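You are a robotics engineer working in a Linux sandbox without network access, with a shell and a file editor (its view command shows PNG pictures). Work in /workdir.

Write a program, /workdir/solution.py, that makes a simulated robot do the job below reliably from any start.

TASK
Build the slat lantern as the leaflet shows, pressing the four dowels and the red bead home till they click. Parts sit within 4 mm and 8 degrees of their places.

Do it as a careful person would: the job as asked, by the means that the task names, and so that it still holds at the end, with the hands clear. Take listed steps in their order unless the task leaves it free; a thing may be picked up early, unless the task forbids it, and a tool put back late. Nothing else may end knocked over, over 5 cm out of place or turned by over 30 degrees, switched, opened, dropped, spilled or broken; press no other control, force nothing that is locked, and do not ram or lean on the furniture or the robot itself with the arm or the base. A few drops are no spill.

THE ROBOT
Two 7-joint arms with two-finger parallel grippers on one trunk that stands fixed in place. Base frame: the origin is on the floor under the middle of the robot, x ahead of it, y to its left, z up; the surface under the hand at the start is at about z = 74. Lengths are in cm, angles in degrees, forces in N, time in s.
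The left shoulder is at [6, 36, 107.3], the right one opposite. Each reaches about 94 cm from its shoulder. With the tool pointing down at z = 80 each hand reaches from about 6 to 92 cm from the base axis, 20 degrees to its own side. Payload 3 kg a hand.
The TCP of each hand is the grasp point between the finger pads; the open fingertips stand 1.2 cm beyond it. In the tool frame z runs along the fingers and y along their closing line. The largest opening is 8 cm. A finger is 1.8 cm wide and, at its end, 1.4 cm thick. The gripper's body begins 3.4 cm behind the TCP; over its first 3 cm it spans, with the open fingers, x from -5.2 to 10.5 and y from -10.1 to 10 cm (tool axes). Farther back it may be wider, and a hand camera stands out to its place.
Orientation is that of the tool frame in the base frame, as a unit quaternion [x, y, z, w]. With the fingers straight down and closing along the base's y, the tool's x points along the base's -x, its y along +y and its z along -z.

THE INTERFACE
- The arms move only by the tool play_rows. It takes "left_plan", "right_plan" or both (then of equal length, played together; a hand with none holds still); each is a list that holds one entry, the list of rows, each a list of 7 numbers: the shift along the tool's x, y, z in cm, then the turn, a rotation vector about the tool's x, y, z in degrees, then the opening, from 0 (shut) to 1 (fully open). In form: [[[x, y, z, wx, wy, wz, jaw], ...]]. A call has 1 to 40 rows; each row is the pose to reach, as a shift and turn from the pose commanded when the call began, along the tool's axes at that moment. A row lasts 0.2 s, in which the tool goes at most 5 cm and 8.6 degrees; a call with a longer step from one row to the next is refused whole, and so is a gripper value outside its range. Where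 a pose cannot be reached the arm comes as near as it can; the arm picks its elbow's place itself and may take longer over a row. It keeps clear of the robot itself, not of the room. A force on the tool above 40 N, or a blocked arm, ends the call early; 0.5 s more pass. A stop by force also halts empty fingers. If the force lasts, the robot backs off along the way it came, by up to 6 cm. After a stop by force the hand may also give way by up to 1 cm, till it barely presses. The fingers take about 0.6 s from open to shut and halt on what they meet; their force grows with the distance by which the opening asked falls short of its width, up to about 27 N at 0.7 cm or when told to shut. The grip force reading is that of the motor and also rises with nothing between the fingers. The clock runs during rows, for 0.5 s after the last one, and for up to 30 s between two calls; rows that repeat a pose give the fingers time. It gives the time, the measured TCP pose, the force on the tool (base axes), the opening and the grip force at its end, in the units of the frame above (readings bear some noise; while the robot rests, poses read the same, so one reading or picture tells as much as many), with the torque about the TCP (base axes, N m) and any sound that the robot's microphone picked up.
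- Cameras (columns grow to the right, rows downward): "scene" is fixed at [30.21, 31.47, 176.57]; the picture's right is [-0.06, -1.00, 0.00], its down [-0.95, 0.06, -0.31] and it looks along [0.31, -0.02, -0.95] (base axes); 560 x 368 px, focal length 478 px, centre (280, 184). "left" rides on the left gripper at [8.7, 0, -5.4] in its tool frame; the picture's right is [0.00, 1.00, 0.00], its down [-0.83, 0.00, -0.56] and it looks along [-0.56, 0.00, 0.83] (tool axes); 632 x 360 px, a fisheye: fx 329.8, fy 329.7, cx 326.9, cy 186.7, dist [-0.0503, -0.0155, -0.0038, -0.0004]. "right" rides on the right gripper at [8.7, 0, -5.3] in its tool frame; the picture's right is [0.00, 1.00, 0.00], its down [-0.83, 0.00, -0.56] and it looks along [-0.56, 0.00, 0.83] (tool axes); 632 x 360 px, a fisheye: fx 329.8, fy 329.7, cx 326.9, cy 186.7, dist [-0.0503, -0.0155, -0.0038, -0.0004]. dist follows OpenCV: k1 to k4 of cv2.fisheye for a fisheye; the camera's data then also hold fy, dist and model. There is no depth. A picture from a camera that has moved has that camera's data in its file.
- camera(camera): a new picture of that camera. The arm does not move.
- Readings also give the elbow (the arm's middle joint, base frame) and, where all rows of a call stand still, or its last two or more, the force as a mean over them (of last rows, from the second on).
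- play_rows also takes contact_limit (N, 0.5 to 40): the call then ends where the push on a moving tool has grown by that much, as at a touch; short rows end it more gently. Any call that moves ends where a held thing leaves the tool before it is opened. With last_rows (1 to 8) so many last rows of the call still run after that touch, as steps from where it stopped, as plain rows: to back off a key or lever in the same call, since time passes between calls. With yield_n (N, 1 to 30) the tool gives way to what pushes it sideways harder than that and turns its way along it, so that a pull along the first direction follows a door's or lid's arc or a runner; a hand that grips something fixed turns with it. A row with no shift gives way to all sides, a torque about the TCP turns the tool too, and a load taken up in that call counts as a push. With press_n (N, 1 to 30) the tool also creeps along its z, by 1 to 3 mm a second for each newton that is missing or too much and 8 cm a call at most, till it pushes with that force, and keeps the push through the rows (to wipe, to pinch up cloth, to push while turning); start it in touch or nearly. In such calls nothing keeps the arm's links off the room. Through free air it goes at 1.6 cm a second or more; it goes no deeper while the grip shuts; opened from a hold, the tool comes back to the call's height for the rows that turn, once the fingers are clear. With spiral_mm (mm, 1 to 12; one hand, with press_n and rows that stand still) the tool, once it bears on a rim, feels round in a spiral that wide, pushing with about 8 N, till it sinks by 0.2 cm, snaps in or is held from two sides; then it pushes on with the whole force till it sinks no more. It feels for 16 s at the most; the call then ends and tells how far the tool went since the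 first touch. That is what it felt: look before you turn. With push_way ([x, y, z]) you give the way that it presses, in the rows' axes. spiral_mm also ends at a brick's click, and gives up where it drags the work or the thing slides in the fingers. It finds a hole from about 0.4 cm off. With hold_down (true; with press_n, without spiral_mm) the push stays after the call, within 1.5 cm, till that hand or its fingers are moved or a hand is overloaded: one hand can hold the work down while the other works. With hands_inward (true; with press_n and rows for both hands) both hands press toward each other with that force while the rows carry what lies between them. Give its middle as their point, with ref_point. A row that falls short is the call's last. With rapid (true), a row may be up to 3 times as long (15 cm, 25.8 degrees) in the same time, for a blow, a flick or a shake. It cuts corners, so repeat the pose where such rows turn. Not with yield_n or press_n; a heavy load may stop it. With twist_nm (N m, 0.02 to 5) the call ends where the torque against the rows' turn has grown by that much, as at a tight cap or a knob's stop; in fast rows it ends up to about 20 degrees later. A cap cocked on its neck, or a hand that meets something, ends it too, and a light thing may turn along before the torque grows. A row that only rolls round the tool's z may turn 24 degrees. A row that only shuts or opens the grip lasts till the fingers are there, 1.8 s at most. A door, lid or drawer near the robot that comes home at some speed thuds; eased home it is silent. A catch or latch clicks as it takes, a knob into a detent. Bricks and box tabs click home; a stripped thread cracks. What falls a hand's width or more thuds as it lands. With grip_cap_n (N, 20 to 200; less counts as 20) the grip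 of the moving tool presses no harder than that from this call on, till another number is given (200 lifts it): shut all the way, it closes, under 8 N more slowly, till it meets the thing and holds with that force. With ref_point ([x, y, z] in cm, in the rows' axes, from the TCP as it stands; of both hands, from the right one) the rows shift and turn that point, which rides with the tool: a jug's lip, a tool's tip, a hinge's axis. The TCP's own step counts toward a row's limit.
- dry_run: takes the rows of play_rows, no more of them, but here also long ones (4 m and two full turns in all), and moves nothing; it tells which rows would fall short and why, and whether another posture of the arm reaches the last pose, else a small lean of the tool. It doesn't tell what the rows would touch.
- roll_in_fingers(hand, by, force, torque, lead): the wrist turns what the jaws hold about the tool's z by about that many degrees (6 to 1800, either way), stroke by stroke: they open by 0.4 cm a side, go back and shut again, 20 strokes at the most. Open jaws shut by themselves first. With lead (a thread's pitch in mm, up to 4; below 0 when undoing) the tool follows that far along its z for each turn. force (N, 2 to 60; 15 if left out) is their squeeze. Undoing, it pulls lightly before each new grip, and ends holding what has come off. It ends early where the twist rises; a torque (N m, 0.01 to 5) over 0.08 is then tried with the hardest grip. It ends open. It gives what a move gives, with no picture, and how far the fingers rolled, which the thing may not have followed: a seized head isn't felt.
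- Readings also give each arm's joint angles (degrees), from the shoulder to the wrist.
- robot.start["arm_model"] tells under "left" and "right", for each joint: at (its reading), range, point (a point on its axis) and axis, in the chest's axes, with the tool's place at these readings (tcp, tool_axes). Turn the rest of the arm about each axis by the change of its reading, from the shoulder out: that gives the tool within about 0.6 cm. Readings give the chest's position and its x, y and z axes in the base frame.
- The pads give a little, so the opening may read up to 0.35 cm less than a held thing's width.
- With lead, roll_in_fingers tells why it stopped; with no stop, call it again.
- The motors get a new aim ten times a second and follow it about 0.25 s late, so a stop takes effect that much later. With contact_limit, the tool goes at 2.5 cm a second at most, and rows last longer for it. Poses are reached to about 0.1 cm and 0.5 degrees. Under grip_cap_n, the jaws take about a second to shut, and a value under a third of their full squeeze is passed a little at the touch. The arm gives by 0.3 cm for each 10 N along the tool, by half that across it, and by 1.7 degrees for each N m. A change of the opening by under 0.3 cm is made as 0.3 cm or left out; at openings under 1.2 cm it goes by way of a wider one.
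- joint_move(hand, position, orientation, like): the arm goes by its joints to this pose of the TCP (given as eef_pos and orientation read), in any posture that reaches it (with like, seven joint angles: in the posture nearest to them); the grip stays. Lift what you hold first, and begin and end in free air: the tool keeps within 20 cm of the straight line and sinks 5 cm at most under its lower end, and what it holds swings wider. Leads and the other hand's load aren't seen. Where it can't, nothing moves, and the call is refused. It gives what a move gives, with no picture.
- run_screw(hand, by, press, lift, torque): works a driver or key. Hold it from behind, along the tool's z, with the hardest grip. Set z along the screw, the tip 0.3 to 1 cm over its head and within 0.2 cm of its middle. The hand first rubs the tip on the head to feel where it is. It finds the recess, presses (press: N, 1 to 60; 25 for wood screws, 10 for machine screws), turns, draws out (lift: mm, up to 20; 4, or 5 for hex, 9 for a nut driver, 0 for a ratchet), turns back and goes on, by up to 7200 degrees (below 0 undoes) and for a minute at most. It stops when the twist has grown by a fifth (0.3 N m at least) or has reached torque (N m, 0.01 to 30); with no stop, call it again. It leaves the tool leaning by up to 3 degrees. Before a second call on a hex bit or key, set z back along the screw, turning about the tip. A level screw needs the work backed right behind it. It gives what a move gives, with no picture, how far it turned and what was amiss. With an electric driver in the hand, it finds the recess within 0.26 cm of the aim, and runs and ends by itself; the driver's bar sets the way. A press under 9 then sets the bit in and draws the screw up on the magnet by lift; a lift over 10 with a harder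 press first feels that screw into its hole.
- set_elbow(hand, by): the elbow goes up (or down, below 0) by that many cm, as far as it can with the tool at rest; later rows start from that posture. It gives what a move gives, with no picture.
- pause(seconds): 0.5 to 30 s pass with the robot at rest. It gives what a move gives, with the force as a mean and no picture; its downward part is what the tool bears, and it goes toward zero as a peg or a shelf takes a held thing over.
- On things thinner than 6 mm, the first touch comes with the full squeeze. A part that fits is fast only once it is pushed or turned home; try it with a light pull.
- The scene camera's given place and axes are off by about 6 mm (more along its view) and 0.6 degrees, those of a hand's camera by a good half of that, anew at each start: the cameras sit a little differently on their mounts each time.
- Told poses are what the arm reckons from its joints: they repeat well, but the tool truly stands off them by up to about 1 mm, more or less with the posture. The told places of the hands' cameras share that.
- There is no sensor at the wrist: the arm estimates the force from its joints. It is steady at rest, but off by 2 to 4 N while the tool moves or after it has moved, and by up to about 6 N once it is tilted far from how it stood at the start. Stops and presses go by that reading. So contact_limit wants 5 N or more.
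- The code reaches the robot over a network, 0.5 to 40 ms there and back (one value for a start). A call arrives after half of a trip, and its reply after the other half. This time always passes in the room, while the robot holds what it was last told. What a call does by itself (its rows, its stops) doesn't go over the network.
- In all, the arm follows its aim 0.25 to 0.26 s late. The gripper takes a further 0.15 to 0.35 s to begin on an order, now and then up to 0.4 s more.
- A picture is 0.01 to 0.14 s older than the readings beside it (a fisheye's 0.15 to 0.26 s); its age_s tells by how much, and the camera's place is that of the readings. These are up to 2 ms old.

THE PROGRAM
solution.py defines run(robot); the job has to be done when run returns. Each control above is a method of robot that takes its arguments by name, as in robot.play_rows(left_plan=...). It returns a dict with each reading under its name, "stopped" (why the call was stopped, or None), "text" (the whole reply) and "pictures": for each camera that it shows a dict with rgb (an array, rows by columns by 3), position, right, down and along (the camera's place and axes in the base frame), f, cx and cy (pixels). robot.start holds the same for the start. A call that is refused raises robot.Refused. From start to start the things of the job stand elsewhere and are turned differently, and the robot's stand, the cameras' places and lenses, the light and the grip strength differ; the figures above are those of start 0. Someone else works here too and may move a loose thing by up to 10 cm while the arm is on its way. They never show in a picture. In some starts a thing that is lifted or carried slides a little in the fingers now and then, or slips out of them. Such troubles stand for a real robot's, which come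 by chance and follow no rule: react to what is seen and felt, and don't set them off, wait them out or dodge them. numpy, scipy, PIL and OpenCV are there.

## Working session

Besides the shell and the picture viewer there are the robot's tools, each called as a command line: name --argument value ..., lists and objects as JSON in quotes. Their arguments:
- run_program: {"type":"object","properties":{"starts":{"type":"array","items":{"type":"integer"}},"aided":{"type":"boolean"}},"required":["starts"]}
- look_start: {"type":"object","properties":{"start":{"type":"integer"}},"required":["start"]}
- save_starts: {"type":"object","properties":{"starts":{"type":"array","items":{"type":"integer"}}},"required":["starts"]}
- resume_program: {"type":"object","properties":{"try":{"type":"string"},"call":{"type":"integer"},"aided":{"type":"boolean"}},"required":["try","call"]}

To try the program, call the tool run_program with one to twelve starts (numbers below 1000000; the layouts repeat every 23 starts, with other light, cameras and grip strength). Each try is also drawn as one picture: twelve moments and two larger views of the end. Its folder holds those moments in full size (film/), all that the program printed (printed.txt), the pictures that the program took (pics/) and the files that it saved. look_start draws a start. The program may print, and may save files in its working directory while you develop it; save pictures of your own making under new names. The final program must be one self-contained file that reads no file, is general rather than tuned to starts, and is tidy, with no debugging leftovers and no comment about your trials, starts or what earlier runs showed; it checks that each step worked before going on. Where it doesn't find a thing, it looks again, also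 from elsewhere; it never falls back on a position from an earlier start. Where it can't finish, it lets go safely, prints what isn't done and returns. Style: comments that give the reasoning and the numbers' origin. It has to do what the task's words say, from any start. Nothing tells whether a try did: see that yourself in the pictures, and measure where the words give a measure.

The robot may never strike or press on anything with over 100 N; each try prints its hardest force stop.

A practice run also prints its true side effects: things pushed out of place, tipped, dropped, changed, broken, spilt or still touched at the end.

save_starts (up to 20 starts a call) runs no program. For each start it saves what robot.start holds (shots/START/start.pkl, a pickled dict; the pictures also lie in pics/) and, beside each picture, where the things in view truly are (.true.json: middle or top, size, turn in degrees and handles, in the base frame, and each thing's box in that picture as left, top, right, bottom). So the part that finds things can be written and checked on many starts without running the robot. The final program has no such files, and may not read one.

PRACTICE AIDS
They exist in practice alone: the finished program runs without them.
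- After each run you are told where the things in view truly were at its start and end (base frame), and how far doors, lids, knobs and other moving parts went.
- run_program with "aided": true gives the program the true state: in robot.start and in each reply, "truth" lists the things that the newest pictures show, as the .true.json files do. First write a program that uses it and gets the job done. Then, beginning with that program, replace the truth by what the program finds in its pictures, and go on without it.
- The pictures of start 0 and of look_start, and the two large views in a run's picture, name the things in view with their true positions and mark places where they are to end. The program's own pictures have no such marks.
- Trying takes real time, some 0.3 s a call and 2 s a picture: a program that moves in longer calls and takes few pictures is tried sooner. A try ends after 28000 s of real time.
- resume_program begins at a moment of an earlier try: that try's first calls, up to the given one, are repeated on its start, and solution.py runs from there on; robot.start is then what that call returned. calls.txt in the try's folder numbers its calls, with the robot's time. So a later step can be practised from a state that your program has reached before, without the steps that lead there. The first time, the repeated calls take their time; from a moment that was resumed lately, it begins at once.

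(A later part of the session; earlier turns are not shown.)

```bash
cd /workdir && cat dev/parts/70_grips.py dev/parts/75_plan.py | head -c 29500
```

```text
# ---------------------------------------------------------------------------------------------
# Grips and places
# ---------------------------------------------------------------------------------------------
# How high over a standing thing's foot the fingertips stay. They have to clear the ring (tea light),
# the plate (roof) and the knob (bead). The smooth shade is taken as deep as the gripper's body allows.
FLOORS = {"slat": 0.3, "light": 0.8, "shade": 3.0, "dowel": 7.6, "roof": 0.9, "bead": 0.45}
PRESSED = ("dowel", "bead")
PAD = 0.45  # the point of the pads, beyond the TCP, that is put on the thing's axis
HOVER = 6.5  # a hand looks from this high over its grip; a whole slat is in view from there
ACROSS = np.array([0.0, 1.0, 0.0])  # the closing line, in the tool frame

Grip = namedtuple("Grip", "cost pose opening pitch offset skew")


def width_of(load):
    """How wide a load is between the fingers."""
    if load.kind == "slat":
        return SLAT_WIDE if abs(load.pose.rot[1, 1]) > 0.7 else SLAT_HIGH
    return 2 * (KNOB_RADIUS if load.kind == "roof" else load.high[0])


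def pinch(spot, yaw, pitch, lean=0.0, opening=0.0):
    """The tool's pose with the pads over a spot and the lowest corner of the fingertips level with it."""
    pose = tool(spot, yaw, pitch) @ Pose(rot=turn("x", lean))
    return pose.lifted(np.abs(pose.rot[2]) @ [0.9, opening / 2 + 1.4, TIP - PAD]) @ Pose([0, 0, -PAD])


def grip_spots(thing, bearing):
    """Where the fingertips may go on a thing, by their offset from its middle; and the hand's yaws."""
    if thing.kind != "slat" and thing.pose.tilt < 8:
        spots = {0: thing.pose.outward(UP * FLOORS[thing.kind])}
        if thing.kind == "shade":  # a higher grip keeps the hand over more of what stands around
            spots[2] = spots[0] + 1.2 * UP
        if thing.kind == "light":  # by its plastic flame it can be fetched from 0.8 farther away
            spots[4] = thing.pose.outward(UP * (LIGHT_HIGH + 0.3)) - 0.25 * turn("z", bearing)[:, 0]
        return spots, bearing + np.arange(0, 360, 15)
    x, y, z = thing.pose.rot.T
    if thing.kind == "slat":
        along, across, depth = x, y if abs(y[2]) < 0.7 else z, SLAT_HIGH / 2 - FLOORS["slat"]
    else:
        along, across, depth = z, cross(UP, z), min(thing.high[0] - 0.18, 0.6)
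    offsets = {"shade": (0, -1, 1, -2, 2), "light": (-0.85,), "roof": (0,), "bead": (0,)}.get(
        thing.kind, (0, -1, 1, -2, 2, -3, 3, -4, 4, -4.7, 4.7))
    return {d: thing.middle + d * along - depth * UP for d in offsets}, heading(across) + np.array([90, -90])


def grips(thing, arm, askew=False):
    """The ways in which an arm could reach and grip a thing, the plainest first.

    A pitch about the closing line adds reach and takes the hand away from what stands beside the
    thing; so does a grip off a slat's middle. In a tight corner the closing line may also be askew
    or lean, for the pads turn a slat square as they shut.
    """
    bearing, found = heading(thing.pose.pos - arm.shoulder), []
    spots, yaws = grip_spots(thing, bearing)
    width = width_of(held(thing, tool(thing.middle, yaws[0])))
    slants = itertools.product((0, -15, 15, -30, 30, -40, 40), (0, -6, 6, -12, 12)) if askew else [(0, 0)]
    for (skew, lean), yaw, offset, pitch in itertools.product(slants, yaws, spots, (0, *range(-44, 45, 8))):
        if abs(offset) + abs(skew) / 25 > 6:  # the pads would wedge the slat's end out
            continue
        slopes = np.abs(np.tan(np.radians([skew, lean])))
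        span = width * np.hypot(1, slopes[0]) + slopes @ [1.8, 1.2]
        pose = pinch(spots[offset], yaw + skew, pitch, lean, span + 0.8)
        if arm.reaches(pose):
            cost = abs(pitch) / 12 + 0.8 * abs(offset) + abs(wrap(yaw - bearing)) / 70
            cost += abs(skew) / 10 + abs(lean) / 4 + max(0, 2 - arm.spare(pose)) / 2
            found += [Grip(cost + extra, pose, span + 2 * gap, pitch, offset, skew)
                      for gap, extra in ([(0.4, 0)] if askew else [(0.75, 0), (0.4, 0.4), (0.25, 1.5)])]
    return sorted(found, key=lambda grip: grip.cost)


# A push on a slat: a spot on its side or in a hole and a direction, in its own frame, and the longest
# stroke. Pushed in the middle it goes straight; pushed near an end it turns, by 25 degrees at the most.
Push = namedtuple("Push", "spot way longest in_hole", defaults=[False])
HOOK_DEEP, HOOK_GAP = 0.7, 0.3  # how far under the top the fingertips go, and how far behind the side


def pushes(slat):
    half_long, half_wide, top = slat.high
    kinds = ((0, 0, 12), (0, -25, 12), (0, 25, 12), (-4.5, 0, 3.5), (4.5, 0, 3.5))
    across = [Push(np.array([x, -side * half_wide, top]), side * turn("z", swerve)[:, 1], longest)
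              for x, swerve, longest in kinds for side in (1, -1)]
    return across + [Push(np.array([-side * half_long, 0, top]), np.array([side, 0, 0]), 12) for side in (1, -1)]


def pulls(slat):
    """Pushes by a hole, for a slat that has no room for a finger beside it."""
    ways = (((1, 0, 0), 12), ((0, 1, 0), 3.5), ((0, -1, 0), 3.5))
    return [Push(np.array([side * HOLE, 0, slat.high[2]]), side * np.array(way), longest, True)
            for way, longest in ways for side in (1, -1)]


def pushed(slat, push, length):
    """The slat after a stroke. With even friction it turns about a point 2.8 beyond its middle."""
    x = push.spot[0]
    if x == 0 or push.way[1] == 0:
        return slat.at(slat.pose @ Pose(push.way * length))
    pivot = np.array([-2.8 * np.sign(x), 0, 0])
    angle = np.degrees(np.arctan(push.way[1] * length / (x - pivot[0])))
    return slat.at(slat.pose @ Pose(pivot, turn("z", angle)) @ Pose(-pivot))


def hooks(slat, arm, push):
    """The ways to put the shut fingertips just behind the spot of a push, the plainest first.

    The hand is 20 cm wide along its closing line but thin across it, so that it gets behind a slat
    that lies too near to the wall to be gripped.
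    """
    edges = np.array(list(itertools.product((-0.9, 0.9), (-1.4, 1.4), np.linspace(-1, TIP, 23))))
    inward = slat.pose.rot @ np.round(push.way)
    found = []
    for yaw, pitch in itertools.product(range(0, 360, 15), range(-40, 41, 8)):
        hand = tool((0, 0, 0), heading(inward) + yaw, pitch)
        points = hand.outward(edges)
        lowest = points[:, 2].min()
        points = points[points[:, 2] <= lowest + HOOK_DEEP + 0.05]
        ahead = points @ inward
        bearing = points[ahead > ahead.max() - 0.02].mean(0)  # a corner, or the middle of a face
        pose = hand.shifted(slat.pose.outward(push.spot) - HOOK_GAP * inward - [*bearing[:2], lowest + HOOK_DEEP])
        if arm.reaches(pose):
            cost = abs(pitch) / 12 + (yaw % 90 > 0) * 3 + abs(wrap(heading(inward) + yaw)) / 140
            found.append(Grip(cost, pose, 0.0, pitch, yaw, 0))
    return sorted(found, key=lambda grip: grip.cost)


def claws(slat, arm, push):
    """The ways to put a corner of the shut fingertips just over a hole, the plainest first.

    The corner dips in by 0.15 cm. That takes the slat along, as mere friction would not, provided
    that both of the flat edges that rise from the corner trail behind it.
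    """
    way, found = slat.pose.rot @ push.way, []
    for yaw, pitch, lean in itertools.product(range(0, 360, 15), (16, 24, 32, -16, -24, -32, -40), (12, -12)):
        hand = tool((0, 0, 0), heading(way) + yaw, pitch) @ Pose(rot=turn("x", lean))
        low = -np.sign(hand.rot[2, :2])
        corner = hand.outward([*(low * [0.9, 1.4]), TIP])
        pose = hand.shifted(slat.pose.outward(push.spot) + 0.15 * way + 0.25 * UP - corner)
        if min(low * (way @ hand.rot[:, :2])) > -0.15 and arm.reaches(pose):
            found.append(Grip(abs(abs(pitch) - 22) / 8, pose, 0.0, pitch, yaw, 0))
    return sorted(found, key=lambda grip: grip.cost)


def held(thing, pose, width=None):
    """The thing in the frame of the tool that grips it: the pads turn it square and draw it to their middle.

    Its top is toward the wrist where it has a choice, and a round thing's y axis is laid along the
    closing line. The width, if given, tells by which faces a slat is held.
    """
    own = pose.inverse() @ thing.pose
    x, y, z = own.rot.T
    if thing.kind == "slat":
        flat = abs(y[1]) > abs(z[1]) if width is None else width > (SLAT_WIDE + SLAT_HIGH) / 2 - 0.06
        face = y if flat else z
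    else:
        face = unit(ACROSS - z * z[1])
    own = Pose([0, 0, PAD], from_vector(swing(face * np.sign(face[1]), ACROSS))) @ own.shifted([0, 0, -PAD])
    own = own.shifted(-ACROSS * own.outward(thing.centre)[1])
    if thing.kind in REVERSIBLE and own.rot[2, 2] > 0.14:
        own = thing.at(own).turned(OVER).pose
    if thing.is_round:
        own = frame(own.pos, own.rot[:, 2], cross(ACROSS, own.rot[:, 2]))
    # Of these two only the lower part is looked for: their tops lie in the hand's shadow.
    foot = {"light": [(0, LIGHT_RADIUS - 0.1), (0.1, LIGHT_RADIUS)], "bead": BEAD_FOOT}.get(thing.kind)
    if foot:
        radius, high = foot[-1][1], {"light": LIGHT_HIGH, "bead": BEAD_HIGH}[thing.kind]
        lower = Round(foot + [(high / 2, radius)], LOOKS[thing.name][0])
        return Thing(thing.name, own, [lower, post(radius, high / 2, high)])
    return Thing(thing.name, own)


def approach(pose):
    """The way to a grip, along the fingers; the thing is in the middle of the picture all along it."""
    return [pose @ Pose([0, 0, -HOVER * share]) for share in (1, 0.6, 0.3, 0)]


def lift_off(thing, pose):
    """Where the hand rises to from a grip: straight up, a dowel till it is out of its hole."""
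    return pose.lifted(2.8 if thing.kind == "dowel" else 1.0)


def places(name, done):
    """Where the next part of this name may go, in the base's frame; done lists the parts there."""
    kind, top = name.split()[-1], BASE_HIGH
    if kind == "dowel":
        spots = [standing(x, y, 0, top - DOWEL_SUNK) for x in (-HOLE, HOLE) for y in (-HOLE, HOLE)]
    elif kind == "slat":
        # The lowest pair lies along the base's grain, each further one across the one before.
        layer = LAYERS.index(name.split()[0])
        spots = [standing(0, 0, 90 * layer, top + layer * SLAT_HIGH) @ Pose([0, y, 0]) for y in (-HOLE, HOLE)]
    else:
        top += {"roof": len(LAYERS) * SLAT_HIGH, "bead": len(LAYERS) * SLAT_HIGH + KNOB_TOP}.get(kind, 0)
        spots = [standing(0, 0, 0, top)]
    return [s for s in spots if not any(t.name == name and norm(t.place.pos - s.pos) < 3 for t in done)]


DOWEL_TOP = BASE_HIGH - DOWEL_SUNK + DOWEL_LONG


def entry(name):
    """How high over the base's foot a part is when it begins to engage, and when it is let go.

    A slat is let go on the dowels as soon as the inner finger comes to the shade's rim.
    """
    kind, seat = name.split()[-1], places(name, [])[0].pos[2]
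    if kind == "slat":
        return DOWEL_TOP, BASE_HIGH + SHADE_HIGH
    return {"light": BASE_HIGH + RING_HIGH, "shade": BASE_HIGH + FLAME_TOP, "dowel": BASE_HIGH,
            "roof": DOWEL_TOP, "bead": seat + PIN_TOP - KNOB_TOP}[kind], seat
# ---------------------------------------------------------------------------------------------
# Planning
# ---------------------------------------------------------------------------------------------
# A way to get at a thing. Its action is to "build" it in (the goal is a place on the base), to "shift"
# it (to a pose on the table) or to "push" it (by a stroke); blockers have to be moved first.
Option = namedtuple("Option", "cost arm thing action grip goal blockers")


def aim_height(name):
    """How high over the base's foot a part is lined up: still clear of it, should it slide."""
    return entry(name)[0] + slide_of(name) + 0.5


def rests_for(thing):
    """How a thing may be put down, the best first, each with a cost.

    One grip turns a thing by a quarter at the most, about the closing line. So a slat that has
    fallen on its side is first stood on end, and then laid flat by its other faces. With a thing
    as low as the bead, the table leaves the hand no room for a full quarter.
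    """
    upright = thing.stands or isinstance(thing, Seated)
    rests = [(UPRIGHT, 5)] if upright or thing.kind != "dowel" else []
    if not upright:
        rests += {"slat": [(ON_END, 8)], "light": [(TIPPED, 8)], "bead": [(TIPPED, 8)]}.get(thing.kind, [])
        rests += [(ON_SIDE, 30)] if thing.kind not in ("roof", "shade") else []
    return rests


def is_built_in(thing):
    return isinstance(thing, Seated) and thing.holder.kind == "base"


def up_to_free(options):
    """The options up to the first that nothing is in the way of."""
    for option in options:
        yield option
        if not option.blockers:
            return


class Planner(Bench):
    """Chooses grips, places and what to move first."""

    @property
    def base(self):
        for base in self.named("base"):
            return base
        raise Trouble("the base isn't to be seen")

    def lantern(self):
        """The room that the finished lantern takes."""
        return Thing("lantern", self.base.pose, [block(SLAT_LONG, SLAT_LONG, DOWEL_TOP)])

    def is_fresh(self, grip):
        """Whether a grip is unlike those that have failed."""
        return not any(norm(grip.pose.pos - pose.pos) < 0.8
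                       and norm(to_vector(pose.rot.T @ grip.pose.rot)) < 10 for pose in self.failed)

    def movable(self, things):
        return all(t in self.things and t.kind in FLOORS and not is_built_in(t) for t in things)

    def blockers(self, arm, space, poses, width):
        """The parts in the way of these poses, or None if something is that can't be moved."""
        found = set()
        for pose in poses:
            found |= in_way(arm, space, pose, width)
            if arm.spare(pose) < -0.5 or not self.movable(found):
                return None
        return found

    def is_clear(self, arm, space, poses, width, room=None):
        """Whether a hand can take all of these poses without moving anything first."""
        return all(arm.reaches(p) and not in_way(arm, space, p, width, room=room)
                   for p in poses) and arm.can_lean(poses[0], space)

    @staticmethod
    def ends(arm, load, spot):
        """The load's poses that suit a spot, each with the tool's pose; the easiest for the wrist first."""
        ends = [(spot @ t, spot @ t @ load.pose.inverse()) for t in turns_of(load)]
        return sorted(ends, key=lambda end: abs(arm.roll(end[1]) + ROLL_MIDDLE))

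    def best_place(self, arm, load, room=None):
        """The place on the lantern, turned as suits the hand, where a load can go; or None."""
        space, opening = self.space(), width_of(load) + 0.8
        heights = (entry(load.name)[1], aim_height(load.name))
        spots = [self.base.pose @ place for place in places(load.name, self.on(self.base))]
        # The far places come first, so that the hand never has to lean over what it has built.
        for spot in sorted(spots, key=lambda spot: -norm(spot.pos - arm.shoulder)):
            for pose, end in self.ends(arm, load, spot):
                poses = [end.lifted(TABLE + z - spot.pos[2]) for z in heights]
                if self.is_clear(arm, space, poses, opening, room):
                    return self.base.pose.inverse() @ pose
        return None

    def spots(self, thing, rest, waiting=()):
        """Poses on the table where a thing would be easy for the left hand to take, the best first.

        Best are those in the middle of the front, with room for a finger all round, and apart from the
        things that are waiting for the room. To right a thing the hand has to lean far over, so what
        isn't upright is kept apart from what is tall.
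        """
        space = self.space(without=[thing], also=[self.lantern()])
        others = [t for t in self.things if t is not thing]
        parts, found = Space(others, []), []
        if rest is UPRIGHT:
            apart = [t for t in others if t in self.loose and not t.stands and thing.high[2] > 3]
        else:
            apart = [t for t in others if t.kind in ("base", "shade")]
        yaws = (0, 90, 180, 270) if rest is not UPRIGHT else (0,) if thing.is_round else (0, 90)
        for x, y, yaw in itertools.product(np.arange(3, 30, 1.5), np.arange(-69, -8, 1.5), yaws):
            laid = thing.laid(self.room.corner.outward([x, y, 0]), turn("z", yaw) @ rest)
            on_table = self.room.on_table(laid.pose.outward(laid.bounds), 0.6).all()
            if on_table and not parts.touched(laid, 1.2):
                cost = abs(x - 10) + abs(y + 40) / 2 + yaw % 180 / 12 + 30 * len(parts.touched(laid, 2.4))
                cost += sum(4 * max(0, 22 - norm(laid.middle - t.middle)) for t in [*apart, *waiting])
                found.append((cost + 100 * (norm(laid.middle - thing.middle) < 6), laid))
        ranked = (laid for _, laid in sorted(found, key=lambda f: f[0]))
        easy = (laid.pose for laid in ranked if rest is not UPRIGHT or any(
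            self.blockers(self.left, space, approach(g.pose), g.opening) == set()
            for g in grips(laid, self.left)[:18] if g.cost < 3))
        yield from itertools.islice(easy, 40 if rest is UPRIGHT else 160)

    def free_spot(self, arm, load, spots):
        """The first of the spots, turned as suits the hand, where it can put the load down; or None."""
        space, opening = self.space(also=self.other(arm).resting_body()), width_of(load) + 0.8
        for spot in spots:
            for pose, end in self.ends(arm, load, spot):
                # Where the fingertips would meet the table first, the load is let go a little over it.
                short = TABLE + 0.2 - arm.finger_pair(end, opening).lowest
                poses = approach(end.lifted(max(short, 0)))[::-1] + [end.lifted(3)]
                if short < 0.8 and self.is_clear(arm, space, poses, opening):
                    return pose
        return None

    def grip_options(self, thing, arm, goal_for, action, extra=0, askew=False):
        """The options by a grip; goal_for tells where the thing can go when it is held in some way."""
        space, goals, tried = self.space(also=self.other(arm).resting_body()), {}, []
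        for grip in grips(thing, arm, askew):
            poor = thing.kind not in PRESSED and (abs(grip.offset) > 2 or grip.cost > 7)
            poor |= thing.kind != "dowel" and thing.pose.tilt > 30
            if not self.is_fresh(grip) or action == "build" and poor:
                continue
            poses = approach(grip.pose)[::-1] + [lift_off(thing, grip.pose)]
            blockers = self.blockers(arm, space, poses, grip.opening)
            if blockers is None or thing in blockers or any(b <= blockers for b in tried):
                continue
            load = held(thing, grip.pose)
            if askew and space.touched(load.at(grip.pose @ load.pose), 0.05) - {thing, self.room.table}:
                continue  # as the pads turn the slat square, it would knock its neighbour away
            key = (*np.round(load.pose.pos * 4), *np.round(load.pose.rot.ravel() * 20))
            if key not in goals:
                goals[key] = goal_for(load)
            if goals[key] and arm.can_lean(grip.pose, space):
                tried.append(blockers)
                yield Option(grip.cost + extra, arm, thing, action, grip, goals[key], blockers)

    def build_options(self, thing, arm):
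        return self.grip_options(thing, arm, lambda load: self.best_place(arm, load), "build")

    def shift_options(self, thing, arm, waiting, rest, extra, askew=False):
        spots = lru_cache(lambda: list(self.spots(thing, rest, waiting)))
        return self.grip_options(thing, arm, lambda load: self.free_spot(arm, load, spots()), "shift", extra, askew)

    def sweep(self, slat, push):
        """The lengths of a push that a slat has room for, each with the parts that it would meet."""
        rest, swept = self.space(without=[slat], also=[self.lantern()]), set()
        beside = rest.touched(slat, 0.4)  # these it may brush along
        for length in np.arange(1.5, push.longest + 0.1, 1):
            end = pushed(slat, push, length)
            swept = swept | rest.touched(end, 0.4) - beside | rest.touched(end, -0.2)
            if not self.movable(swept) or not self.room.on_table(end.pose.outward(0.7 * end.bounds)).all():
                return
            yield length, swept

    def freeing(self, slat, arm, push):
        """The lengths of a push that take a slat to where it can be gripped, each with the parts in the way."""
        rest, tried = self.space(without=[slat], also=[self.lantern()]), []
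        for length, swept in self.sweep(slat, push):
            end = pushed(slat, push, length)
            # A slat may not go quite as reckoned, so a grip has to be free a little earlier, too.
            earlier = pushed(slat, push, length - 0.6).pose @ end.pose.inverse()
            for grip in [g for g in grips(end, arm) if g.cost < 7 and g.opening > SLAT_WIDE + 0.6][:80]:
                poses = [grip.pose, earlier @ grip.pose, approach(grip.pose)[0]]
                blockers = self.blockers(arm, rest, poses, grip.opening)
                if blockers is not None and not any(b <= swept | blockers for b in tried):
                    tried.append(swept | blockers)
                    yield length, swept | blockers
            if any(b <= swept for b in tried):
                return

    def push_options(self, slat, arm, push, strokes):
        """The options for a push, by strokes that are given with the parts in their way."""
        space, rest = (self.space(without=ones, also=self.other(arm).resting_body()) for ones in ([], [slat]))
        way = slat.pose.rot @ push.way
        if push.in_hole and not self.room.on_table(slat.pose.outward(push.spot), 0.5):
            return
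        checked = ((hook, self.blockers(arm, space, approach(hook.pose)[::-1], 0))
                   for hook in (claws if push.in_hole else hooks)(slat, arm, push) if self.is_fresh(hook))
        starts = list(itertools.islice((c for c in checked if c[1] is not None and slat not in c[1]), 20))
        for length, in_front in strokes if starts else ():
            for hook, above in starts:
                poses = [hook.pose.shifted(way * d) for d in np.arange(length + HOOK_GAP, 0, -1.5)]
                along = self.blockers(arm, rest, poses + approach(poses[0])[:-1], 0)
                if along is not None and all(arm.reaches(p) for p in poses):
                    yield Option(5 + hook.cost + length / 4, arm, slat, "push", hook, (push, length),
                                 in_front | above | along)
                    if above | along <= in_front:
                        break

    def searches(self, things, build, awkward, waiting):
        """Groups of searches for options, from the plain ones to the awkward ones, if these are wanted."""
        def by_strokes(kinds):
            return [itertools.chain(*(self.push_options(t, arm, push, self.freeing(t, arm, push)) for push in kinds(t)))
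                    for t in loose if t.kind == "slat" and t.stands for arm in arms]

        arms, loose = (self.left, self.right), [t for t in things if self.movable([t])]
        yield [self.build_options(t, self.left) for t in things if build]
        yield [self.build_options(t, self.right) for t in things if t.kind == "dowel" and build]
        for rank, arm in itertools.product(range(3), arms):
            yield [self.shift_options(t, arm, waiting, *rest) for t in loose for rest in rests_for(t)[rank:rank + 1]]
        yield by_strokes(pushes)
        if awkward:
            yield by_strokes(pulls)
            for arm in arms:
                yield [self.shift_options(t, arm, waiting, *rest, askew=True) for t in loose if t.kind == "slat"
                       for rest in rests_for(t)[::2]]

    def options(self, things, build, awkward, waiting):
        """The options for some things, the best first. The plain ones spare the search for others."""
        found = []
        for group in self.searches(things, build, awkward, waiting):
            found += [option for search in group for option in up_to_free(search)]
            if any(not option.blockers for option in found):
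                break
        return sorted(found, key=lambda option: option.cost + 8 * len(option.blockers))

    def first_move(self, things, build, awkward=False, waiting=frozenset(), known=None):
        """What to do first in order to get at one of the things, or None.

        waiting are the things that wait for these to be moved; known keeps the options found.
        """
        known = {} if known is None else known
        key = (tuple(things), build)
        if key not in known:
            known[key] = self.options(things, build, awkward, waiting)
        for option in known[key]:
            if not option.blockers:
                return option
            if option.blockers & waiting or len(waiting) >= 3:
                continue
            moves = [self.first_move([b], False, awkward, waiting | {option.thing}, known) for b in option.blockers]
            if all(moves):
                return min(moves, key=lambda move: move.cost)
        return None

    def detour(self, thing):
        """A push, of a slat or of one beside it, that frees nothing yet but opens a way to do so; or None."""
        near = [t for t in self.loose if t.kind == "slat" and t.stands and thing.distance(t.skin()).min() < 3]
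        for kinds, slat, arm in itertools.product((pushes, pulls), near, (self.left, self.right)):
            for push in kinds(slat):
                strokes = [stroke for stroke in self.sweep(slat, push) if stroke[0] in (3.5, 7.5)]
                for option in [o for o in self.push_options(slat, arm, push, strokes) if not o.blockers]:
                    before, slat.pose = slat.pose, pushed(slat, *option.goal).pose
                    leads_on, slat.pose = self.first_move([thing], True), before
                    if leads_on:
                        return option
        return None

    def hemmed_in(self, thing):
        """Whether a part lies so near to the base that the growing lantern would bar every grip."""
        if norm(thing.pose.pos - self.base.pose.pos) > 20 or thing.kind not in ("slat", "roof", "bead"):
            return False
        space = self.space(without=self.seated, also=[self.lantern()])
        return all(self.blockers(self.left, space, approach(g.pose), g.opening) is None
                   for g in grips(thing, self.left) if g.cost < 5)
```

```bash
cd /workdir && cat dev/parts/60_bench.py
```

```text
# ---------------------------------------------------------------------------------------------
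# The bench: what lies where, and how the hands get about
# ---------------------------------------------------------------------------------------------
# Clearances. Things are known to about 0.15 cm, the room and the hand's own shape to about 0.4.
FINGER_ROOM, BODY_ROOM = 0.15, 0.55
TRAVEL_ROOMS = (2.0, 0.7, 0.35)  # in free moves the arm lags and cuts corners, so more is better
LOAD_ROOM = 0.6  # how high over things a load is carried, should it have slid down
TOUCH = 10.0  # a push that counts as a touch; the force reading is off by up to 6 N

# Where the hands look from, as seen from the table's near left corner: x, y, z, yaw, pitch. The
# yaws differ widely because only a turn about the vertical shows how a camera sits in its mount.
LOOKOUTS = {"left": [(6, -16, 23, 0, 0), (20, -14, 28, 0, -10), (18, -30, 21, -70, 0),
                     (16, -36, 20, 0, 0), (18, -42, 21, 55, 0), (8, -52, 25, -15, 0)],
            "right": [(6, -64, 26, 0, 0), (24, -68, 28, 0, -5), (12, -50, 22, 55, 0),
                      (14, -58, 23, -30, 0)]}
KIT = ["base", "roof", "rack", "shade", "tea light", "bead"] + [c + " slat" for c in LAYERS] * 2


# A way is a list of poses, which are joined by straight lines, and of leaps, in which the joints go
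# straight to new angles.
Leap = namedtuple("Leap", "pose joints")


def slide_of(name):
    """How far a load may slide down in the fingers and still be held."""
    return 1.8 if name == "shade" else 1.1


def at_height(arm, pose, z):
    return arm.drawn_in(Pose([*pose.pos[:2], z], pose.rot))


def in_way(arm, space, pose, width=None, load=None, room=None, limbs=True):
    """The things that the arm comes too near to at a pose; room is the clearance for all of it."""
    found = space.touched(arm.finger_pair(pose, width), room or FINGER_ROOM)
    for body in (HAND.at(pose), *(arm.limbs(pose) if limbs else ())):
        found |= space.touched(body, room or BODY_ROOM)
    if load:
        found |= space.touched(load.at((pose @ load.pose).lifted(-slide_of(load.name))), room or FINGER_ROOM)
    return found


class Postures:
    """Tells which postures keep an arm's limbs clear and its joints within their ranges.

    An arm that is too near to something already, or too twisted, may only not get worse.
    """

    def __init__(self, arm, space):
        self.arm, self.space = arm, space
        self.room = next((r for r in (BODY_ROOM, 0, -1, -2) if self.clear(arm.joints, r)), -3)
        self.most = max(TWIST_MOST, abs(arm.joints[2]) + 2)

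    def clear(self, joints, room):
        limbs = self.arm.limbs(self.arm.linkage.chain(joints)[0], joints)
        return not any(self.space.touched(limb, room) for limb in limbs)

    def fits(self, joints):
        return self.arm.linkage.allows(joints) and abs(joints[2]) <= self.most and self.clear(joints, self.room)

    def near_hand(self, pose, room):
        return in_way(self.arm, self.space, pose, load=self.arm.load, room=room, limbs=False)

    def run_through(self, joints, poses):
        """The joints at each of the poses, as far as they fit, and the most that the arm twists."""
        found, twist = [joints], 0
        for a, b in zip(poses, poses[1:]):
            for pose in self.arm.line(a, b, 2.5):
                joints = self.arm.linkage.follow(joints, pose)
                twist = max(twist, abs(joints[2]))
                if not self.fits(joints):
                    return found, np.inf
            found.append(joints)
        return found, twist

    def can_leap(self, start, end, stray, steps):
        """Whether the joints can go straight from start to end; stray is how far the hand may swerve.

        With the wrist or the shoulder stretched out, the arm doesn't take the posture asked.
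        """
        if end[5] < 3 or abs(end[1]) < 6:
            return False
        first, last = (self.arm.linkage.chain(joints)[0].pos for joints in (start, end))
        for share in np.linspace(1, 0, steps, endpoint=False):
            joints = start + share * (end - start)
            pose = self.arm.linkage.chain(joints)[0]
            if norm(pose.pos - first - share * (last - first)) > stray or pose.pos[2] < min(first[2], last[2]) - 4:
                return False
            if not self.fits(joints) or self.near_hand(pose, 0.5 + stray / 10):
                return False
        return True

    def with_elbow(self, way, then):
        """The way, with a swing of the elbow put in where the limbs need one; or None.

        then are the poses that follow on it.
        """
        poses = [self.arm.pose, *way, *then]
        plain, twist = self.run_through(self.arm.joints, poses)
        best = (twist - 12, way)  # a swing has to be worth it
        for i in sorted({0, 1, len(way) // 2, len(way) - 1, len(way)} & set(range(len(plain)))):
            for sense in (1, -1) if best[0] > TWIST_EASY else ():
                for joints in self.arm.linkage.swings(plain[i], sense):
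                    if not self.can_leap(plain[i], joints, 2, 2):
                        break
                    twist = self.run_through(joints, poses[i:])[1] if abs(joints[2]) < best[0] else np.inf
                    if twist < best[0]:
                        best = (twist, [*way[:i], Leap(poses[i], joints), *way[i:]])
        return best[1] if best[0] < np.inf else None


class Bench:
    def __init__(self, robot):
        self.robot = robot
        self.left, self.right = Arm(robot, "left"), Arm(robot, "right")
        self.room = None
        self.loose = []  # what stands on the table
        self.seated = []  # what sits in the rack or on the base
        self.failed = []  # the poses of grips that haven't worked

    def other(self, arm):
        return self.right if arm.side == "left" else self.left

    @property
    def things(self):
        return self.loose + self.seated

    def named(self, name):
        return [t for t in self.loose if t.name == name]

    def on(self, holder):
        return [t for t in self.seated if t.holder is holder]

    def riders(self, holder):
        """What shows, besides its outline, where a thing stands: the parts on it, and open holes."""
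        parts = [t for t in self.on(holder) if t.kind in ("dowel", "slat", "roof")]
        holes = places("dowel", parts) if holder.kind == "base" else []
        return parts + [Seated("hole", holder, place.lifted(DOWEL_SUNK)) for place in holes]

    def scene(self):
        """All that can hide something from a camera."""
        return [*self.things, self.room.leaflet, *(a.carried() for a in (self.left, self.right) if a.load)]

    # --- getting about ---
    def space(self, arm=None, without=(), also=()):
        """What is in the way; with an arm, the other arm too."""
        large, other = [*self.room.furniture, *also], arm and self.other(arm)
        if other:
            large += other.body() + ([other.carried()] if other.load else [])
        return Space([t for t in self.things if t not in without], large)

    def tracks(self, start, goal):
        """Tracks as seen from above: straight, with the turn first, by a place with room to turn in,
        backing out from beside the leaflet first, and bowed to either side. All keep over the table."""
        yield [start, goal]
        yield [start, Pose(start.pos, goal.rot), goal]
        corner = self.room.corner
        middle, aside = corner.inward((start.pos + goal.pos) / 2), unit(cross(UP, goal.pos - start.pos))
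        for x, y in ((middle[0], -18), (12, -18), (8, -26)):
            via = corner.outward([min(x, middle[0]), min(y, middle[1]), middle[2]])
            yield [start, Pose(via, start.rot), Pose(via, goal.rot), goal]
        if corner.inward(start.pos)[0] > 24:
            yield [start, start.shifted([-14, 0, 0]), goal]
        for via in (corner.outward(middle + bow * aside) for bow in (-9, 9, -16, 16)):
            if self.room.on_table(via, 6):
                yield [start, Pose(via, goal.rot), goal]

    def low_way(self, arm, track):
        """The track, just over whatever lies under it, so that a load can't fall far; and its cost."""
        space, level = Space(self.things, [self.room.table]), min(track[0].pos[2], track[-1].pos[2])
        poses = track[:1] + [p for a, b in zip(track, track[1:]) for p in arm.line(a, b, 1.5)]
        heights = [next((z for z in level + np.arange(0, 15, 0.5) if not in_way(
            arm, space, at_height(arm, p, z), load=arm.load, room=LOAD_ROOM, limbs=False)), level + 15) for p in poses]
        heights = ndimage.maximum_filter1d(heights, 3)
        bends = np.r_[True, np.abs(np.diff(heights, 2)) > 0.01, True]
        way = [at_height(arm, p, z) for p, z, bend in zip(poses, heights, bends)
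               if bend or any(p.close_to(corner) for corner in track)]
        return np.sum(heights - level + 2), [*way, track[-1]]

    def ways(self, arm, goal):
        """Ways to a goal, each with the room to be kept on it: low ones for a load, then ever higher
        ones, and last those that pass under the other hand."""
        tracks, (bottom, top) = list(self.tracks(arm.pose, goal)), sorted((arm.pose.pos[2], goal.pos[2]))
        if arm.load and norm((goal.pos - arm.pose.pos)[:2]) > 3:
            for _, way in sorted((self.low_way(arm, t) for t in tracks), key=lambda low: low[0]):
                yield way, TRAVEL_ROOMS[-1]
        levels = [top + rise for rise in (0, 3, 7, 12)] + [z for z in (bottom + 8, bottom + 3) if z < top]
        for room, level, track in itertools.product(TRAVEL_ROOMS, levels, tracks):
            yield [*(at_height(arm, p, level) for p in track), goal], room

    def route(self, arm, goal, then=()):
        """A free way to a goal, or None."""
        if not arm.reaches(goal):
            return None
        postures = Postures(arm, self.space(arm))
        too_near = postures.near_hand

        def free(pose, room):
            found = too_near(pose, room)
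            if arm.spare(pose) < -0.5 or not found <= near[room]:
                return False
            rising = norm((pose.pos - arm.pose.pos)[:2]) < 0.5 and pose.pos[2] >= arm.pose.pos[2]
            return not found or too_near(pose, 0.1) <= (touching if rising else set())

        # What the hand is near to at either end can't be given that much room on the way.
        near = {room: too_near(arm.pose, room) | too_near(goal, room) for room in TRAVEL_ROOMS}
        touching, failures = too_near(arm.pose, 0.1), 0
        for whole, room in self.ways(arm, goal):
            way = [b for a, b in zip([arm.pose] + whole, whole) if b is goal or not a.close_to(b)]
            if all(free(p, room) for a, b in zip([arm.pose] + way, way) for p in arm.line(a, b, 1.4)):
                way, failures = postures.with_elbow(way, then), failures + 1
                if way or failures > 12:
                    return way
        return None

    def route_by_leap(self, arm, goal, then=()):
        """A way on which the arm first leaps back to its plain posture, with the hand upright; or None.

        After a grip that leans far over, the wrist may stand so that no straight line leads on.
        """
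        postures, ghost = Postures(arm, self.space(arm)), copy.copy(arm)
        upright = from_vector(swing(goal.rot[:, 2], -UP)) @ goal.rot
        touching = postures.near_hand(arm.pose, 0.1)
        for rise in (0, 3, 7, 12):
            start = arm.drawn_in(arm.pose.lifted(rise))
            joints, twist = postures.run_through(arm.joints, [arm.pose, start])
            if twist == np.inf or any(postures.near_hand(p, 0.1) - touching for p in arm.line(arm.pose, start, 1)):
                break
            if postures.near_hand(start, 0.1):
                continue
            for higher, pos in itertools.product((0, 5, 10), (start.pos, goal.pos, arm.rest.pos)):
                ghost.pose = at_height(arm, Pose(pos, upright), max(start.pos[2], pos[2]) + higher)
                ghost.joints = arm.plain_posture(ghost.pose)
                steps = int(np.abs(ghost.joints - joints[-1]).max() / 3) + 2
                if postures.can_leap(joints[-1], ghost.joints, 12, steps):
                    onward = self.route(ghost, goal, then)
                    if onward:
                        return [start, Leap(ghost.pose, ghost.joints), *onward]
        return None

    def get_clear(self, arm):
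        """Takes a hand sideways off whatever it would scrape along as it rises, unless its load is
        threaded on something, which it would drag along."""
        space = self.space(arm)
        if arm.load and space.touched(arm.carried(), -0.3):
            return None
        too_near = Postures(arm, space).near_hand
        touching = too_near(arm.pose, 0.1)
        for far, bearing in itertools.product((0, 1, 2, 3.5), range(0, 360, 45)):
            aside = arm.pose.shifted(far * turn("z", bearing)[:, 0] + UP * min(far, 0.6))
            if all(too_near(p, 0.1) <= touching for p in arm.line(arm.pose, aside, 0.5)) and arm.reaches(aside):
                if not any(too_near(aside.lifted(rise), TRAVEL_ROOMS[-1]) for rise in (1, 2, 4, 7, 10)):
                    return far and arm.move(aside, pace=0.5, settle=1, contact_limit=TOUCH)
        return None

    def go(self, arm, way):
        """Follows a way and comes to rest; gives the reason of a stop, or None."""
        if not way:
            return None
        for i, step in enumerate(way):
            if isinstance(step, Leap):
                return self.go(arm, way[:i]) or arm.leap(*step) or self.go(arm, way[i + 1:])
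        pace = 2.5 if arm.load else 3.5
        # Only on the way down could something that stands unseen be caught against the table.
        if way[-1].pos[2] < min([arm.pose, *way][-2].pos[2] - 1, TABLE + 15):
            return arm.move(*way[:-1], pace=pace) or arm.move(way[-1], pace=0.5, settle=2, contact_limit=TOUCH)
        return arm.move(*way, pace=pace, settle=2)

    def way_out(self, arm, goal, then=()):
        """A way for a hand that has no plain one, or None."""
        self.get_clear(arm)
        return self.route(arm, goal, then) or self.route_by_leap(arm, goal, then)

    def travel(self, arm, goal, then=()):
        """Takes a hand to a goal in free air, in a posture from which it can go on through then."""
        way = self.route(arm, goal, then)
        if way is None:
            self.park(self.other(arm))
            way = self.way_out(arm, goal, then) or self.route(arm, goal, then[:1])
        if way is None:
            raise Trouble(f"there is no free way for the {arm.side} hand")
        stopped = self.go(arm, way)
        trace("travel", arm.side, len(way), stopped, arm.pose.pos, arm.joints, arm.elbow)  # DEV
        if stopped:
            raise Trouble(f"the {arm.side} hand was stopped on its way ({stopped})")
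        if not arm.pose.close_to(goal):
            raise Trouble(f"the {arm.side} hand fell short of its goal")

    def park(self, arm):
        """Takes a hand out of the other one's way, to the front of its own shoulder."""
        if not arm.pose.close_to(arm.rest):
            self.go(arm, self.route(arm, arm.rest) or self.way_out(arm, arm.rest))

    # --- looking ---
    def look(self, arm):
        return View(arm.picture(), arm.camera, [arm.finger_pair(fat=0.15), *self.other(arm).body()])

    def tour(self):
        """Pictures of the whole table, from all lookouts that can be got to."""
        views = []
        for arm in (self.left, self.right):
            for x, y, z, yaw, pitch in LOOKOUTS[arm.side]:
                spot = arm.drawn_in(self.room.corner @ tool([x, y, z], yaw, pitch))
                if not self.route(arm, spot):
                    self.park(arm)
                if self.route(arm, spot):
                    self.travel(arm, spot)
                    views.append(self.look(arm))
                    views[-1].hands += [arm.carried()] if arm.load else []
            self.park(arm)
        return views

    def survey(self):
        """Finds the room and the kit, and calibrates the cameras on it."""
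        # Nothing is known yet but that the hands start in free air, high over the table's front.
        self.right.move(self.right.rest)
        for y, pitch in ((22, 8), (12, 15), (30, 15)):
            self.left.move(tool([56, y, TABLE + 31], 0, pitch), settle=2)
            first = self.look(self.left)
            self.room = find_room([first])
            if self.room:
                break
        else:
            raise Trouble("the leaflet isn't to be seen")
        views = [first] + self.tour()
        self.room = find_room(views) or self.room
        # Until the cameras are calibrated their views disagree, so each mark is sought in one alone.
        calibrate(views, find([n for n in KIT if is_mark(n)], views, self.room, count=1))
        self.room = find_room(views) or self.room
        self.loose = find(KIT, views, self.room)
        calibrate(views, self.loose)
        for thing in self.loose:
            fit(thing, best_views(thing, views, self.things), freedom_of(thing), self.things, (0.3,))
            self.take_in(thing, views)

    def take_in(self, thing, views):
        """Notes what goes with a thing that has been found: the base's grain, the rack's dowels."""
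        if thing.kind == "base":
            thing.pose = along_grain(thing, views, self.things)
        if thing.kind == "rack":
            self.seated = [t for t in self.seated if t.holder is not thing]
            dowels = [Seated("dowel", thing, Pose([k * RACK_PITCH, 0, RACK_FLOOR])) for k in (-1.5, -0.5, 0.5, 1.5)]
            self.seated += [dowel for dowel in dowels if is_wood(dowel, views, self.things)]

    def missing(self):
        """The names of the parts of the kit whose places aren't known."""
        known = self.things + [arm.load for arm in (self.left, self.right) if arm.load]
        return list((Counter(KIT + ["dowel"] * 4) - Counter(t.name for t in known)).elements())

    def is_there(self, thing, views, reaches=(0.8, 0.4, 0.2)):
        """Fits a thing, and what rides on it, to views; tells whether it is there."""
        before = thing.pose
        score = fit(thing, views, freedom_of(thing), self.scene(), reaches, self.riders(thing))
        trace("refit", thing.name, score, thing.pose.pos - before.pos, wrap(thing.pose.yaw - before.yaw))  # DEV
        if score < enough(thing):
            thing.pose = before
        return score >= enough(thing)

    def seek_base(self, base, views):
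        """Finds a base that has been shifted, by the uppermost flat part on it."""
        top = [base, *(t for t in self.on(base) if t.kind in ("slat", "roof"))][-1]
        before, place = base.pose, base.pose.inverse() @ top.pose
        guesses = Overview(views, self.room).guesses(top.name, [], place.pos[2])
        for pose in (g.pose @ t @ place.inverse() for g in guesses for t in turns_of(top)):
            base.pose = standing(*pose.pos[:2], pose.yaw)
            if abs(wrap(pose.yaw - before.yaw)) <= 45 and self.is_there(base, best_views(base, views, self.loose)):
                return
        base.pose = before

    def resurvey(self):
        """Looks the whole table over again and forgets what is no longer where it was; gives the views."""
        views = self.tour()
        for rack in self.named("rack"):  # it is fixed to the table, but its dowels may be gone
            self.take_in(rack, views)
        for thing in [t for t in self.loose if t.kind != "rack"]:
            if self.is_there(thing, best_views(thing, views, self.loose), (0.5, 0.25)):
                continue
            trace("gone", thing.name, thing.pose.pos)  # DEV
            if thing.kind == "base":
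                self.seek_base(thing, views)
            else:
                self.loose.remove(thing)
        return views

    def seek(self, name, views):
        found = find_anyhow(name, views, self.room, self.things)
        trace("missing", name, found and found.pose, found and found.pose.tilt)  # DEV
        if found:
            snap("found " + name, best_views(found, views, self.things, 2) or views[:1], [found])  # DEV
            self.loose.append(found)
            self.take_in(found, views)
```

```bash
cd /workdir && cat dev/parts/40_arms.py
```

```text
# ---------------------------------------------------------------------------------------------
# The arms
# ---------------------------------------------------------------------------------------------
# From the arm's model: the wrist joint lies 20.7 behind the TCP and 8.8 off the tool's axis, on
# the shoulder's side. Upper arm and forearm span 71.9 when straight; at 71 the elbow still bends
# by 18 degrees.
WRIST_BACK, WRIST_OFF = 20.7, 8.8
UPPER_ARM, FOREARM, STRETCH = 32.66, 39.28, 71.0
# The last joint goes from -209 to 119. Near its ends the arm swings its elbow out, toward the wall.
ROLL_MIDDLE, ROLL_PLAY = -45.0, 150.0
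LEAST_STEEP = np.cos(np.radians(50))  # leaning farther, the wrist nears the end of its bend and flips
# With the third joint near 90 degrees and the upper arm upright, the elbow flips out to the side.
TWIST_EASY, TWIST_MOST = 25.0, 50.0
ROW_TURN = 7.5  # of the 8.6 degrees that a row may turn


class Linkage:
    """An arm's joints, from its given model, in order to tell beforehand where its elbow will go."""

    def __init__(self, start, side):
        model = start["arm_model"][side]
        chest = Pose(start["chest position"], np.array(start["chest axes"]).T)
        self.zero, self.limits = np.array(model["at"]), np.array(model["range"])
        self.points, self.axes = chest.outward(model["point"]), unit(np.array(model["axis"]) @ chest.rot.T)
        self.tool = chest @ Pose(model["tcp"], np.array(model["tool_axes"]).T)

    def chain(self, joints):
        """The tool's pose, and a point and the direction of each joint's axis."""
        link, points, axes = Pose(), [], []
        for point, axis, angle in zip(self.points, self.axes, joints - self.zero):
            points.append(link.outward(point))
            axes.append(link.rot @ axis)
            rot = from_vector(axis * angle)
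            link = link @ Pose(point - rot @ point, rot)
        return link @ self.tool, np.array(points), np.array(axes)

    def rates(self, joints):
        """The tool's pose, and how it shifts and turns for a degree of each joint."""
        pose, points, axes = self.chain(joints)
        return pose, np.vstack([np.radians(cross(axes, pose.pos - points)).T, axes.T])

    def follow(self, joints, pose):
        """The joints after a step to a pose near by.

        The robot takes the least change of the joints that gets it there, so that its elbow swings
        out by up to 10 cm as the hand turns; this tells the elbow's place to about 0.3 cm.
        """
        now, rates = self.rates(joints)
        return joints + np.linalg.pinv(rates) @ np.r_[pose.pos - now.pos, to_vector(pose.rot @ now.rot.T)]

    def swings(self, joints, sense):
        """Postures, 8 degrees apart, as the elbow swings one way round while the tool stays put."""
        pose, rates = self.rates(joints)
        last = sense * np.linalg.svd(rates)[2][-1]
        for _ in range(12):
            idle = np.linalg.svd(self.rates(joints)[1])[2][-1]
            last = idle * np.sign(idle @ last)
            joints = self.follow(self.follow(joints + 8 * last, pose), pose)
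            yield joints

    def allows(self, joints, spare=3):
        return ((joints > self.limits[:, 0] + spare) & (joints < self.limits[:, 1] - spare)).all()


class Arm:
    """One arm: its readings, its shape and its moves.

    load is what it holds, in the tool frame, and source is that thing as it stood before.
    """

    def __init__(self, robot, side):
        self.robot, self.side = robot, side
        self.sign = 1 if side == "left" else -1
        self.shoulder = np.array([6.0, 36.0 * self.sign, 107.3])
        # Its rest is out of the other hand's way and, on the left, clear of the wall and the door.
        self.rest = tool([52, 34 if side == "left" else -42, TABLE + 29])
        self.camera, self.jaw, self.clicked = Camera(), 1.0, False
        self.load = self.source = None
        # The wrist's housing stands out by 12.5 toward the other arm and by 5.8 on the outer side.
        # The forearm joins it on the inner side and fills out toward the elbow.
        inner, outer = -12.5 * self.sign, 5.8 * self.sign
        self.wrist_shape = Thing("wrist", Pose(), [post(5.4, *sorted((inner, outer)))])
        self.forearm_shape = Thing("forearm", Pose(), [
            Box([-5.5, min(inner, edge), start], [5.5, max(inner, edge), end])
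            for edge, start, end in ((0, 3, 11), (outer / 2, 11, 17), (outer, 17, 28))])
        # The elbow's housing stands out by 13 on the outer side; it is given 2.5 to spare.
        self.elbow_shape = Thing("elbow", Pose(), [post(7, *sorted((0, 15.5 * self.sign)))])
        self.linkage = Linkage(robot.start, side)
        self.note(robot.start)

    def note(self, reply):
        def reading(name):
            return np.array(reply[f"{self.side}_{name}"], float)

        self.pose = Pose(reading("eef_pos"), Rotation.from_quat(reading("orientation")).as_matrix())
        self.width, self.force = float(reading("width")), reading("wrist_force")
        self.joints = reading("joint angles")
        self.elbow = reading("elbow")  # DEV
        self.clicked |= bool(re.search(r"heard:.*(snap|click)", reply["text"]))
        self.text = reply["text"]  # DEV

    # --- geometry ---
    def roll(self, pose):
        """The last joint's angle at a pose, from the middle of its range."""
        return wrap(self.sign * heading(pose.inward(self.shoulder)) - ROLL_MIDDLE)

    def spare(self, pose):
        """How much farther the arm could stretch than it has to."""
        x, y, z = pose.inward(self.shoulder)
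        return STRETCH - np.hypot(np.hypot(x, y) - WRIST_OFF, z + WRIST_BACK)

    def reaches(self, pose):
        return self.spare(pose) >= 0 and abs(self.roll(pose)) <= ROLL_PLAY and -pose.rot[2, 2] > LEAST_STEEP

    def plain_posture(self, pose):
        """The joints at a pose, for an arm that comes there straight from the posture that it began in."""
        joints = self.linkage.zero
        for step in self.line(self.linkage.tool, pose, 4):
            joints = self.linkage.follow(joints, step)
        return joints

    def can_lean(self, pose, space):
        """Whether the joints allow a pose, with the wrist neither flipped over nor turned into something.
        That is in doubt only where the tool leans far."""
        if angle_between(pose.rot[:, 2], -UP) < 38:
            return True
        joints = self.plain_posture(pose)
        return (self.linkage.allows(joints, 9) and abs(joints[2]) < TWIST_MOST and abs(joints[4]) < 100
                and not space.touched(self.limbs(pose, joints)[0], 0))

    def drawn_in(self, pose):
        """The pose, shifted toward the shoulder as far as it takes to reach it."""
        while self.spare(pose) < 0:
            pose = pose.shifted(0.5 * unit((self.shoulder - pose.pos) * [1, 1, 0]))
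        return pose

    def usual_posture(self, pose):
        """Wrist and elbow at a pose, with the elbow up, and turned inward if the hand is far out."""
        toward = self.shoulder - [0, 15 * self.sign * (pose.pos[1] * self.sign > 40), 0]
        wrist = frame(pose.outward([0, 0, -WRIST_BACK]), pose.rot[:, 2], toward - pose.pos).outward([WRIST_OFF, 0, 0])
        span = norm(self.shoulder - wrist)
        rise = np.arccos(min((FOREARM ** 2 + span ** 2 - UPPER_ARM ** 2) / (2 * FOREARM * span), 1))
        return wrist, frame(wrist, toward - wrist, UP).outward(FOREARM * np.array([np.sin(rise), 0, np.cos(rise)]))

    def limbs(self, pose, joints=None):
        """Wrist and forearm at a pose; where the joints are known, the elbow as well."""
        if joints is None:
            (wrist, elbow), known = self.usual_posture(pose), []
        else:
            _, points, axes = self.linkage.chain(joints)
            wrist, elbow = points[5], points[3]
            hinge = axes[3] * np.sign(self.linkage.axes[3, 1])
            known = [self.elbow_shape.at(frame(elbow, hinge, UP))]
        across = cross(pose.rot[:, 2], wrist - pose.pos)
        return [self.wrist_shape.at(frame(wrist, across, pose.rot[:, 2])),
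                self.forearm_shape.at(frame(wrist, elbow - wrist, cross(across, elbow - wrist))), *known]

    def body(self):
        """The whole arm as it stands."""
        return [self.finger_pair(fat=0.3), HAND.at(self.pose), *self.limbs(self.pose, self.joints)]

    def resting_body(self):
        return [HAND.at(self.rest), *self.limbs(self.rest)]

    def finger_pair(self, pose=None, width=None, fat=0.0):
        width = self.width if width is None else width
        return fingers(round(width, 1), fat).at(pose or self.pose)

    def carried(self, pose=None):
        return self.load.at((pose or self.pose) @ self.load.pose)

    def line(self, start, goal, pace):
        """Poses from start to goal, pace apart, with half steps at both ends.

        The turn about the vertical goes the way round that the last joint allows.
        """
        leans = [swing(-UP, p.rot[:, 2]) for p in (start, goal)]
        yaws = []
        for pose, lean in zip((start, goal), leans):
            middle = heading(pose.pos - self.shoulder) + self.sign * ROLL_MIDDLE
            yaws.append(middle + wrap(heading((from_vector(-lean) @ pose.rot @ DOWN)[:, 0]) - middle))
        turned = abs(yaws[1] - yaws[0]) + norm(leans[1] - leans[0])
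        count = int(np.ceil(max(norm(goal.pos - start.pos) / pace, turned / ROW_TURN, 1)))
        shares = [*((np.arange(count) + 0.5) / count), 1.0]
        return [Pose(start.pos + s * (goal.pos - start.pos),
                     from_vector(leans[0] + s * (leans[1] - leans[0]))
                     @ turn("z", yaws[0] + s * (yaws[1] - yaws[0])) @ DOWN) for s in shares]

    # --- moves ---
    def play(self, poses, **options):
        """Goes through poses; gives the reason of a stop, or None.

        Rows are reckoned from the measured pose: in free air it is the commanded one, and after a
        stop or a press it is all that is known.
        """
        while poses:
            back, rows = self.pose.inverse(), []
            for pose in poses[:40]:
                step = back @ pose
                rows.append([*map(float, step.pos), *map(float, to_vector(step.rot)), self.jaw])
                if norm(rows[-1][3:6]) > 165:  # a rotation vector flips over at 180 degrees
                    break
            poses = poses[len(rows):]
            try:
                reply = self.robot.play_rows(**{self.side + "_plan": [rows]}, **options)
            except self.robot.Refused as refusal:
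                raise Trouble(f"a move of the {self.side} hand was refused ({refusal})") from None
            self.note(reply)
            if reply["stopped"]:
                return reply["stopped"]
        return None

    def move(self, *goals, pace=3.5, settle=0, **options):
        """Goes along straight lines; settle is a number of rows to stand still for at the end."""
        poses = [self.pose]
        for goal in goals:
            poses += self.line(poses[-1], goal, pace)
        return self.play(poses[1:] + poses[-1:] * settle, **options)

    def leap(self, pose, joints):
        """Goes by the joints to a pose and a posture; gives the reason of a failure, or None."""
        try:
            reply = self.robot.joint_move(
                hand=self.side, position=pose.pos.tolist(), like=joints.tolist(),
                orientation=Rotation.from_matrix(pose.rot).as_quat().tolist())
        except self.robot.Refused as refusal:
            return str(refusal)
        self.note(reply)
        trace("posture", self.joints, self.joints - joints, self.elbow)  # DEV
        return reply["stopped"] or ("it took another posture" if abs(self.joints - joints).max() > 6 else None)

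    def set_fingers(self, width, **options):
        """Opens to a width; 0 shuts them."""
        self.jaw = float(np.clip(width / 8, 0, 1))
        self.play([self.pose] * 3, **options)

    def picture(self):
        return self.robot.camera(camera=self.side)["pictures"][self.side]
```

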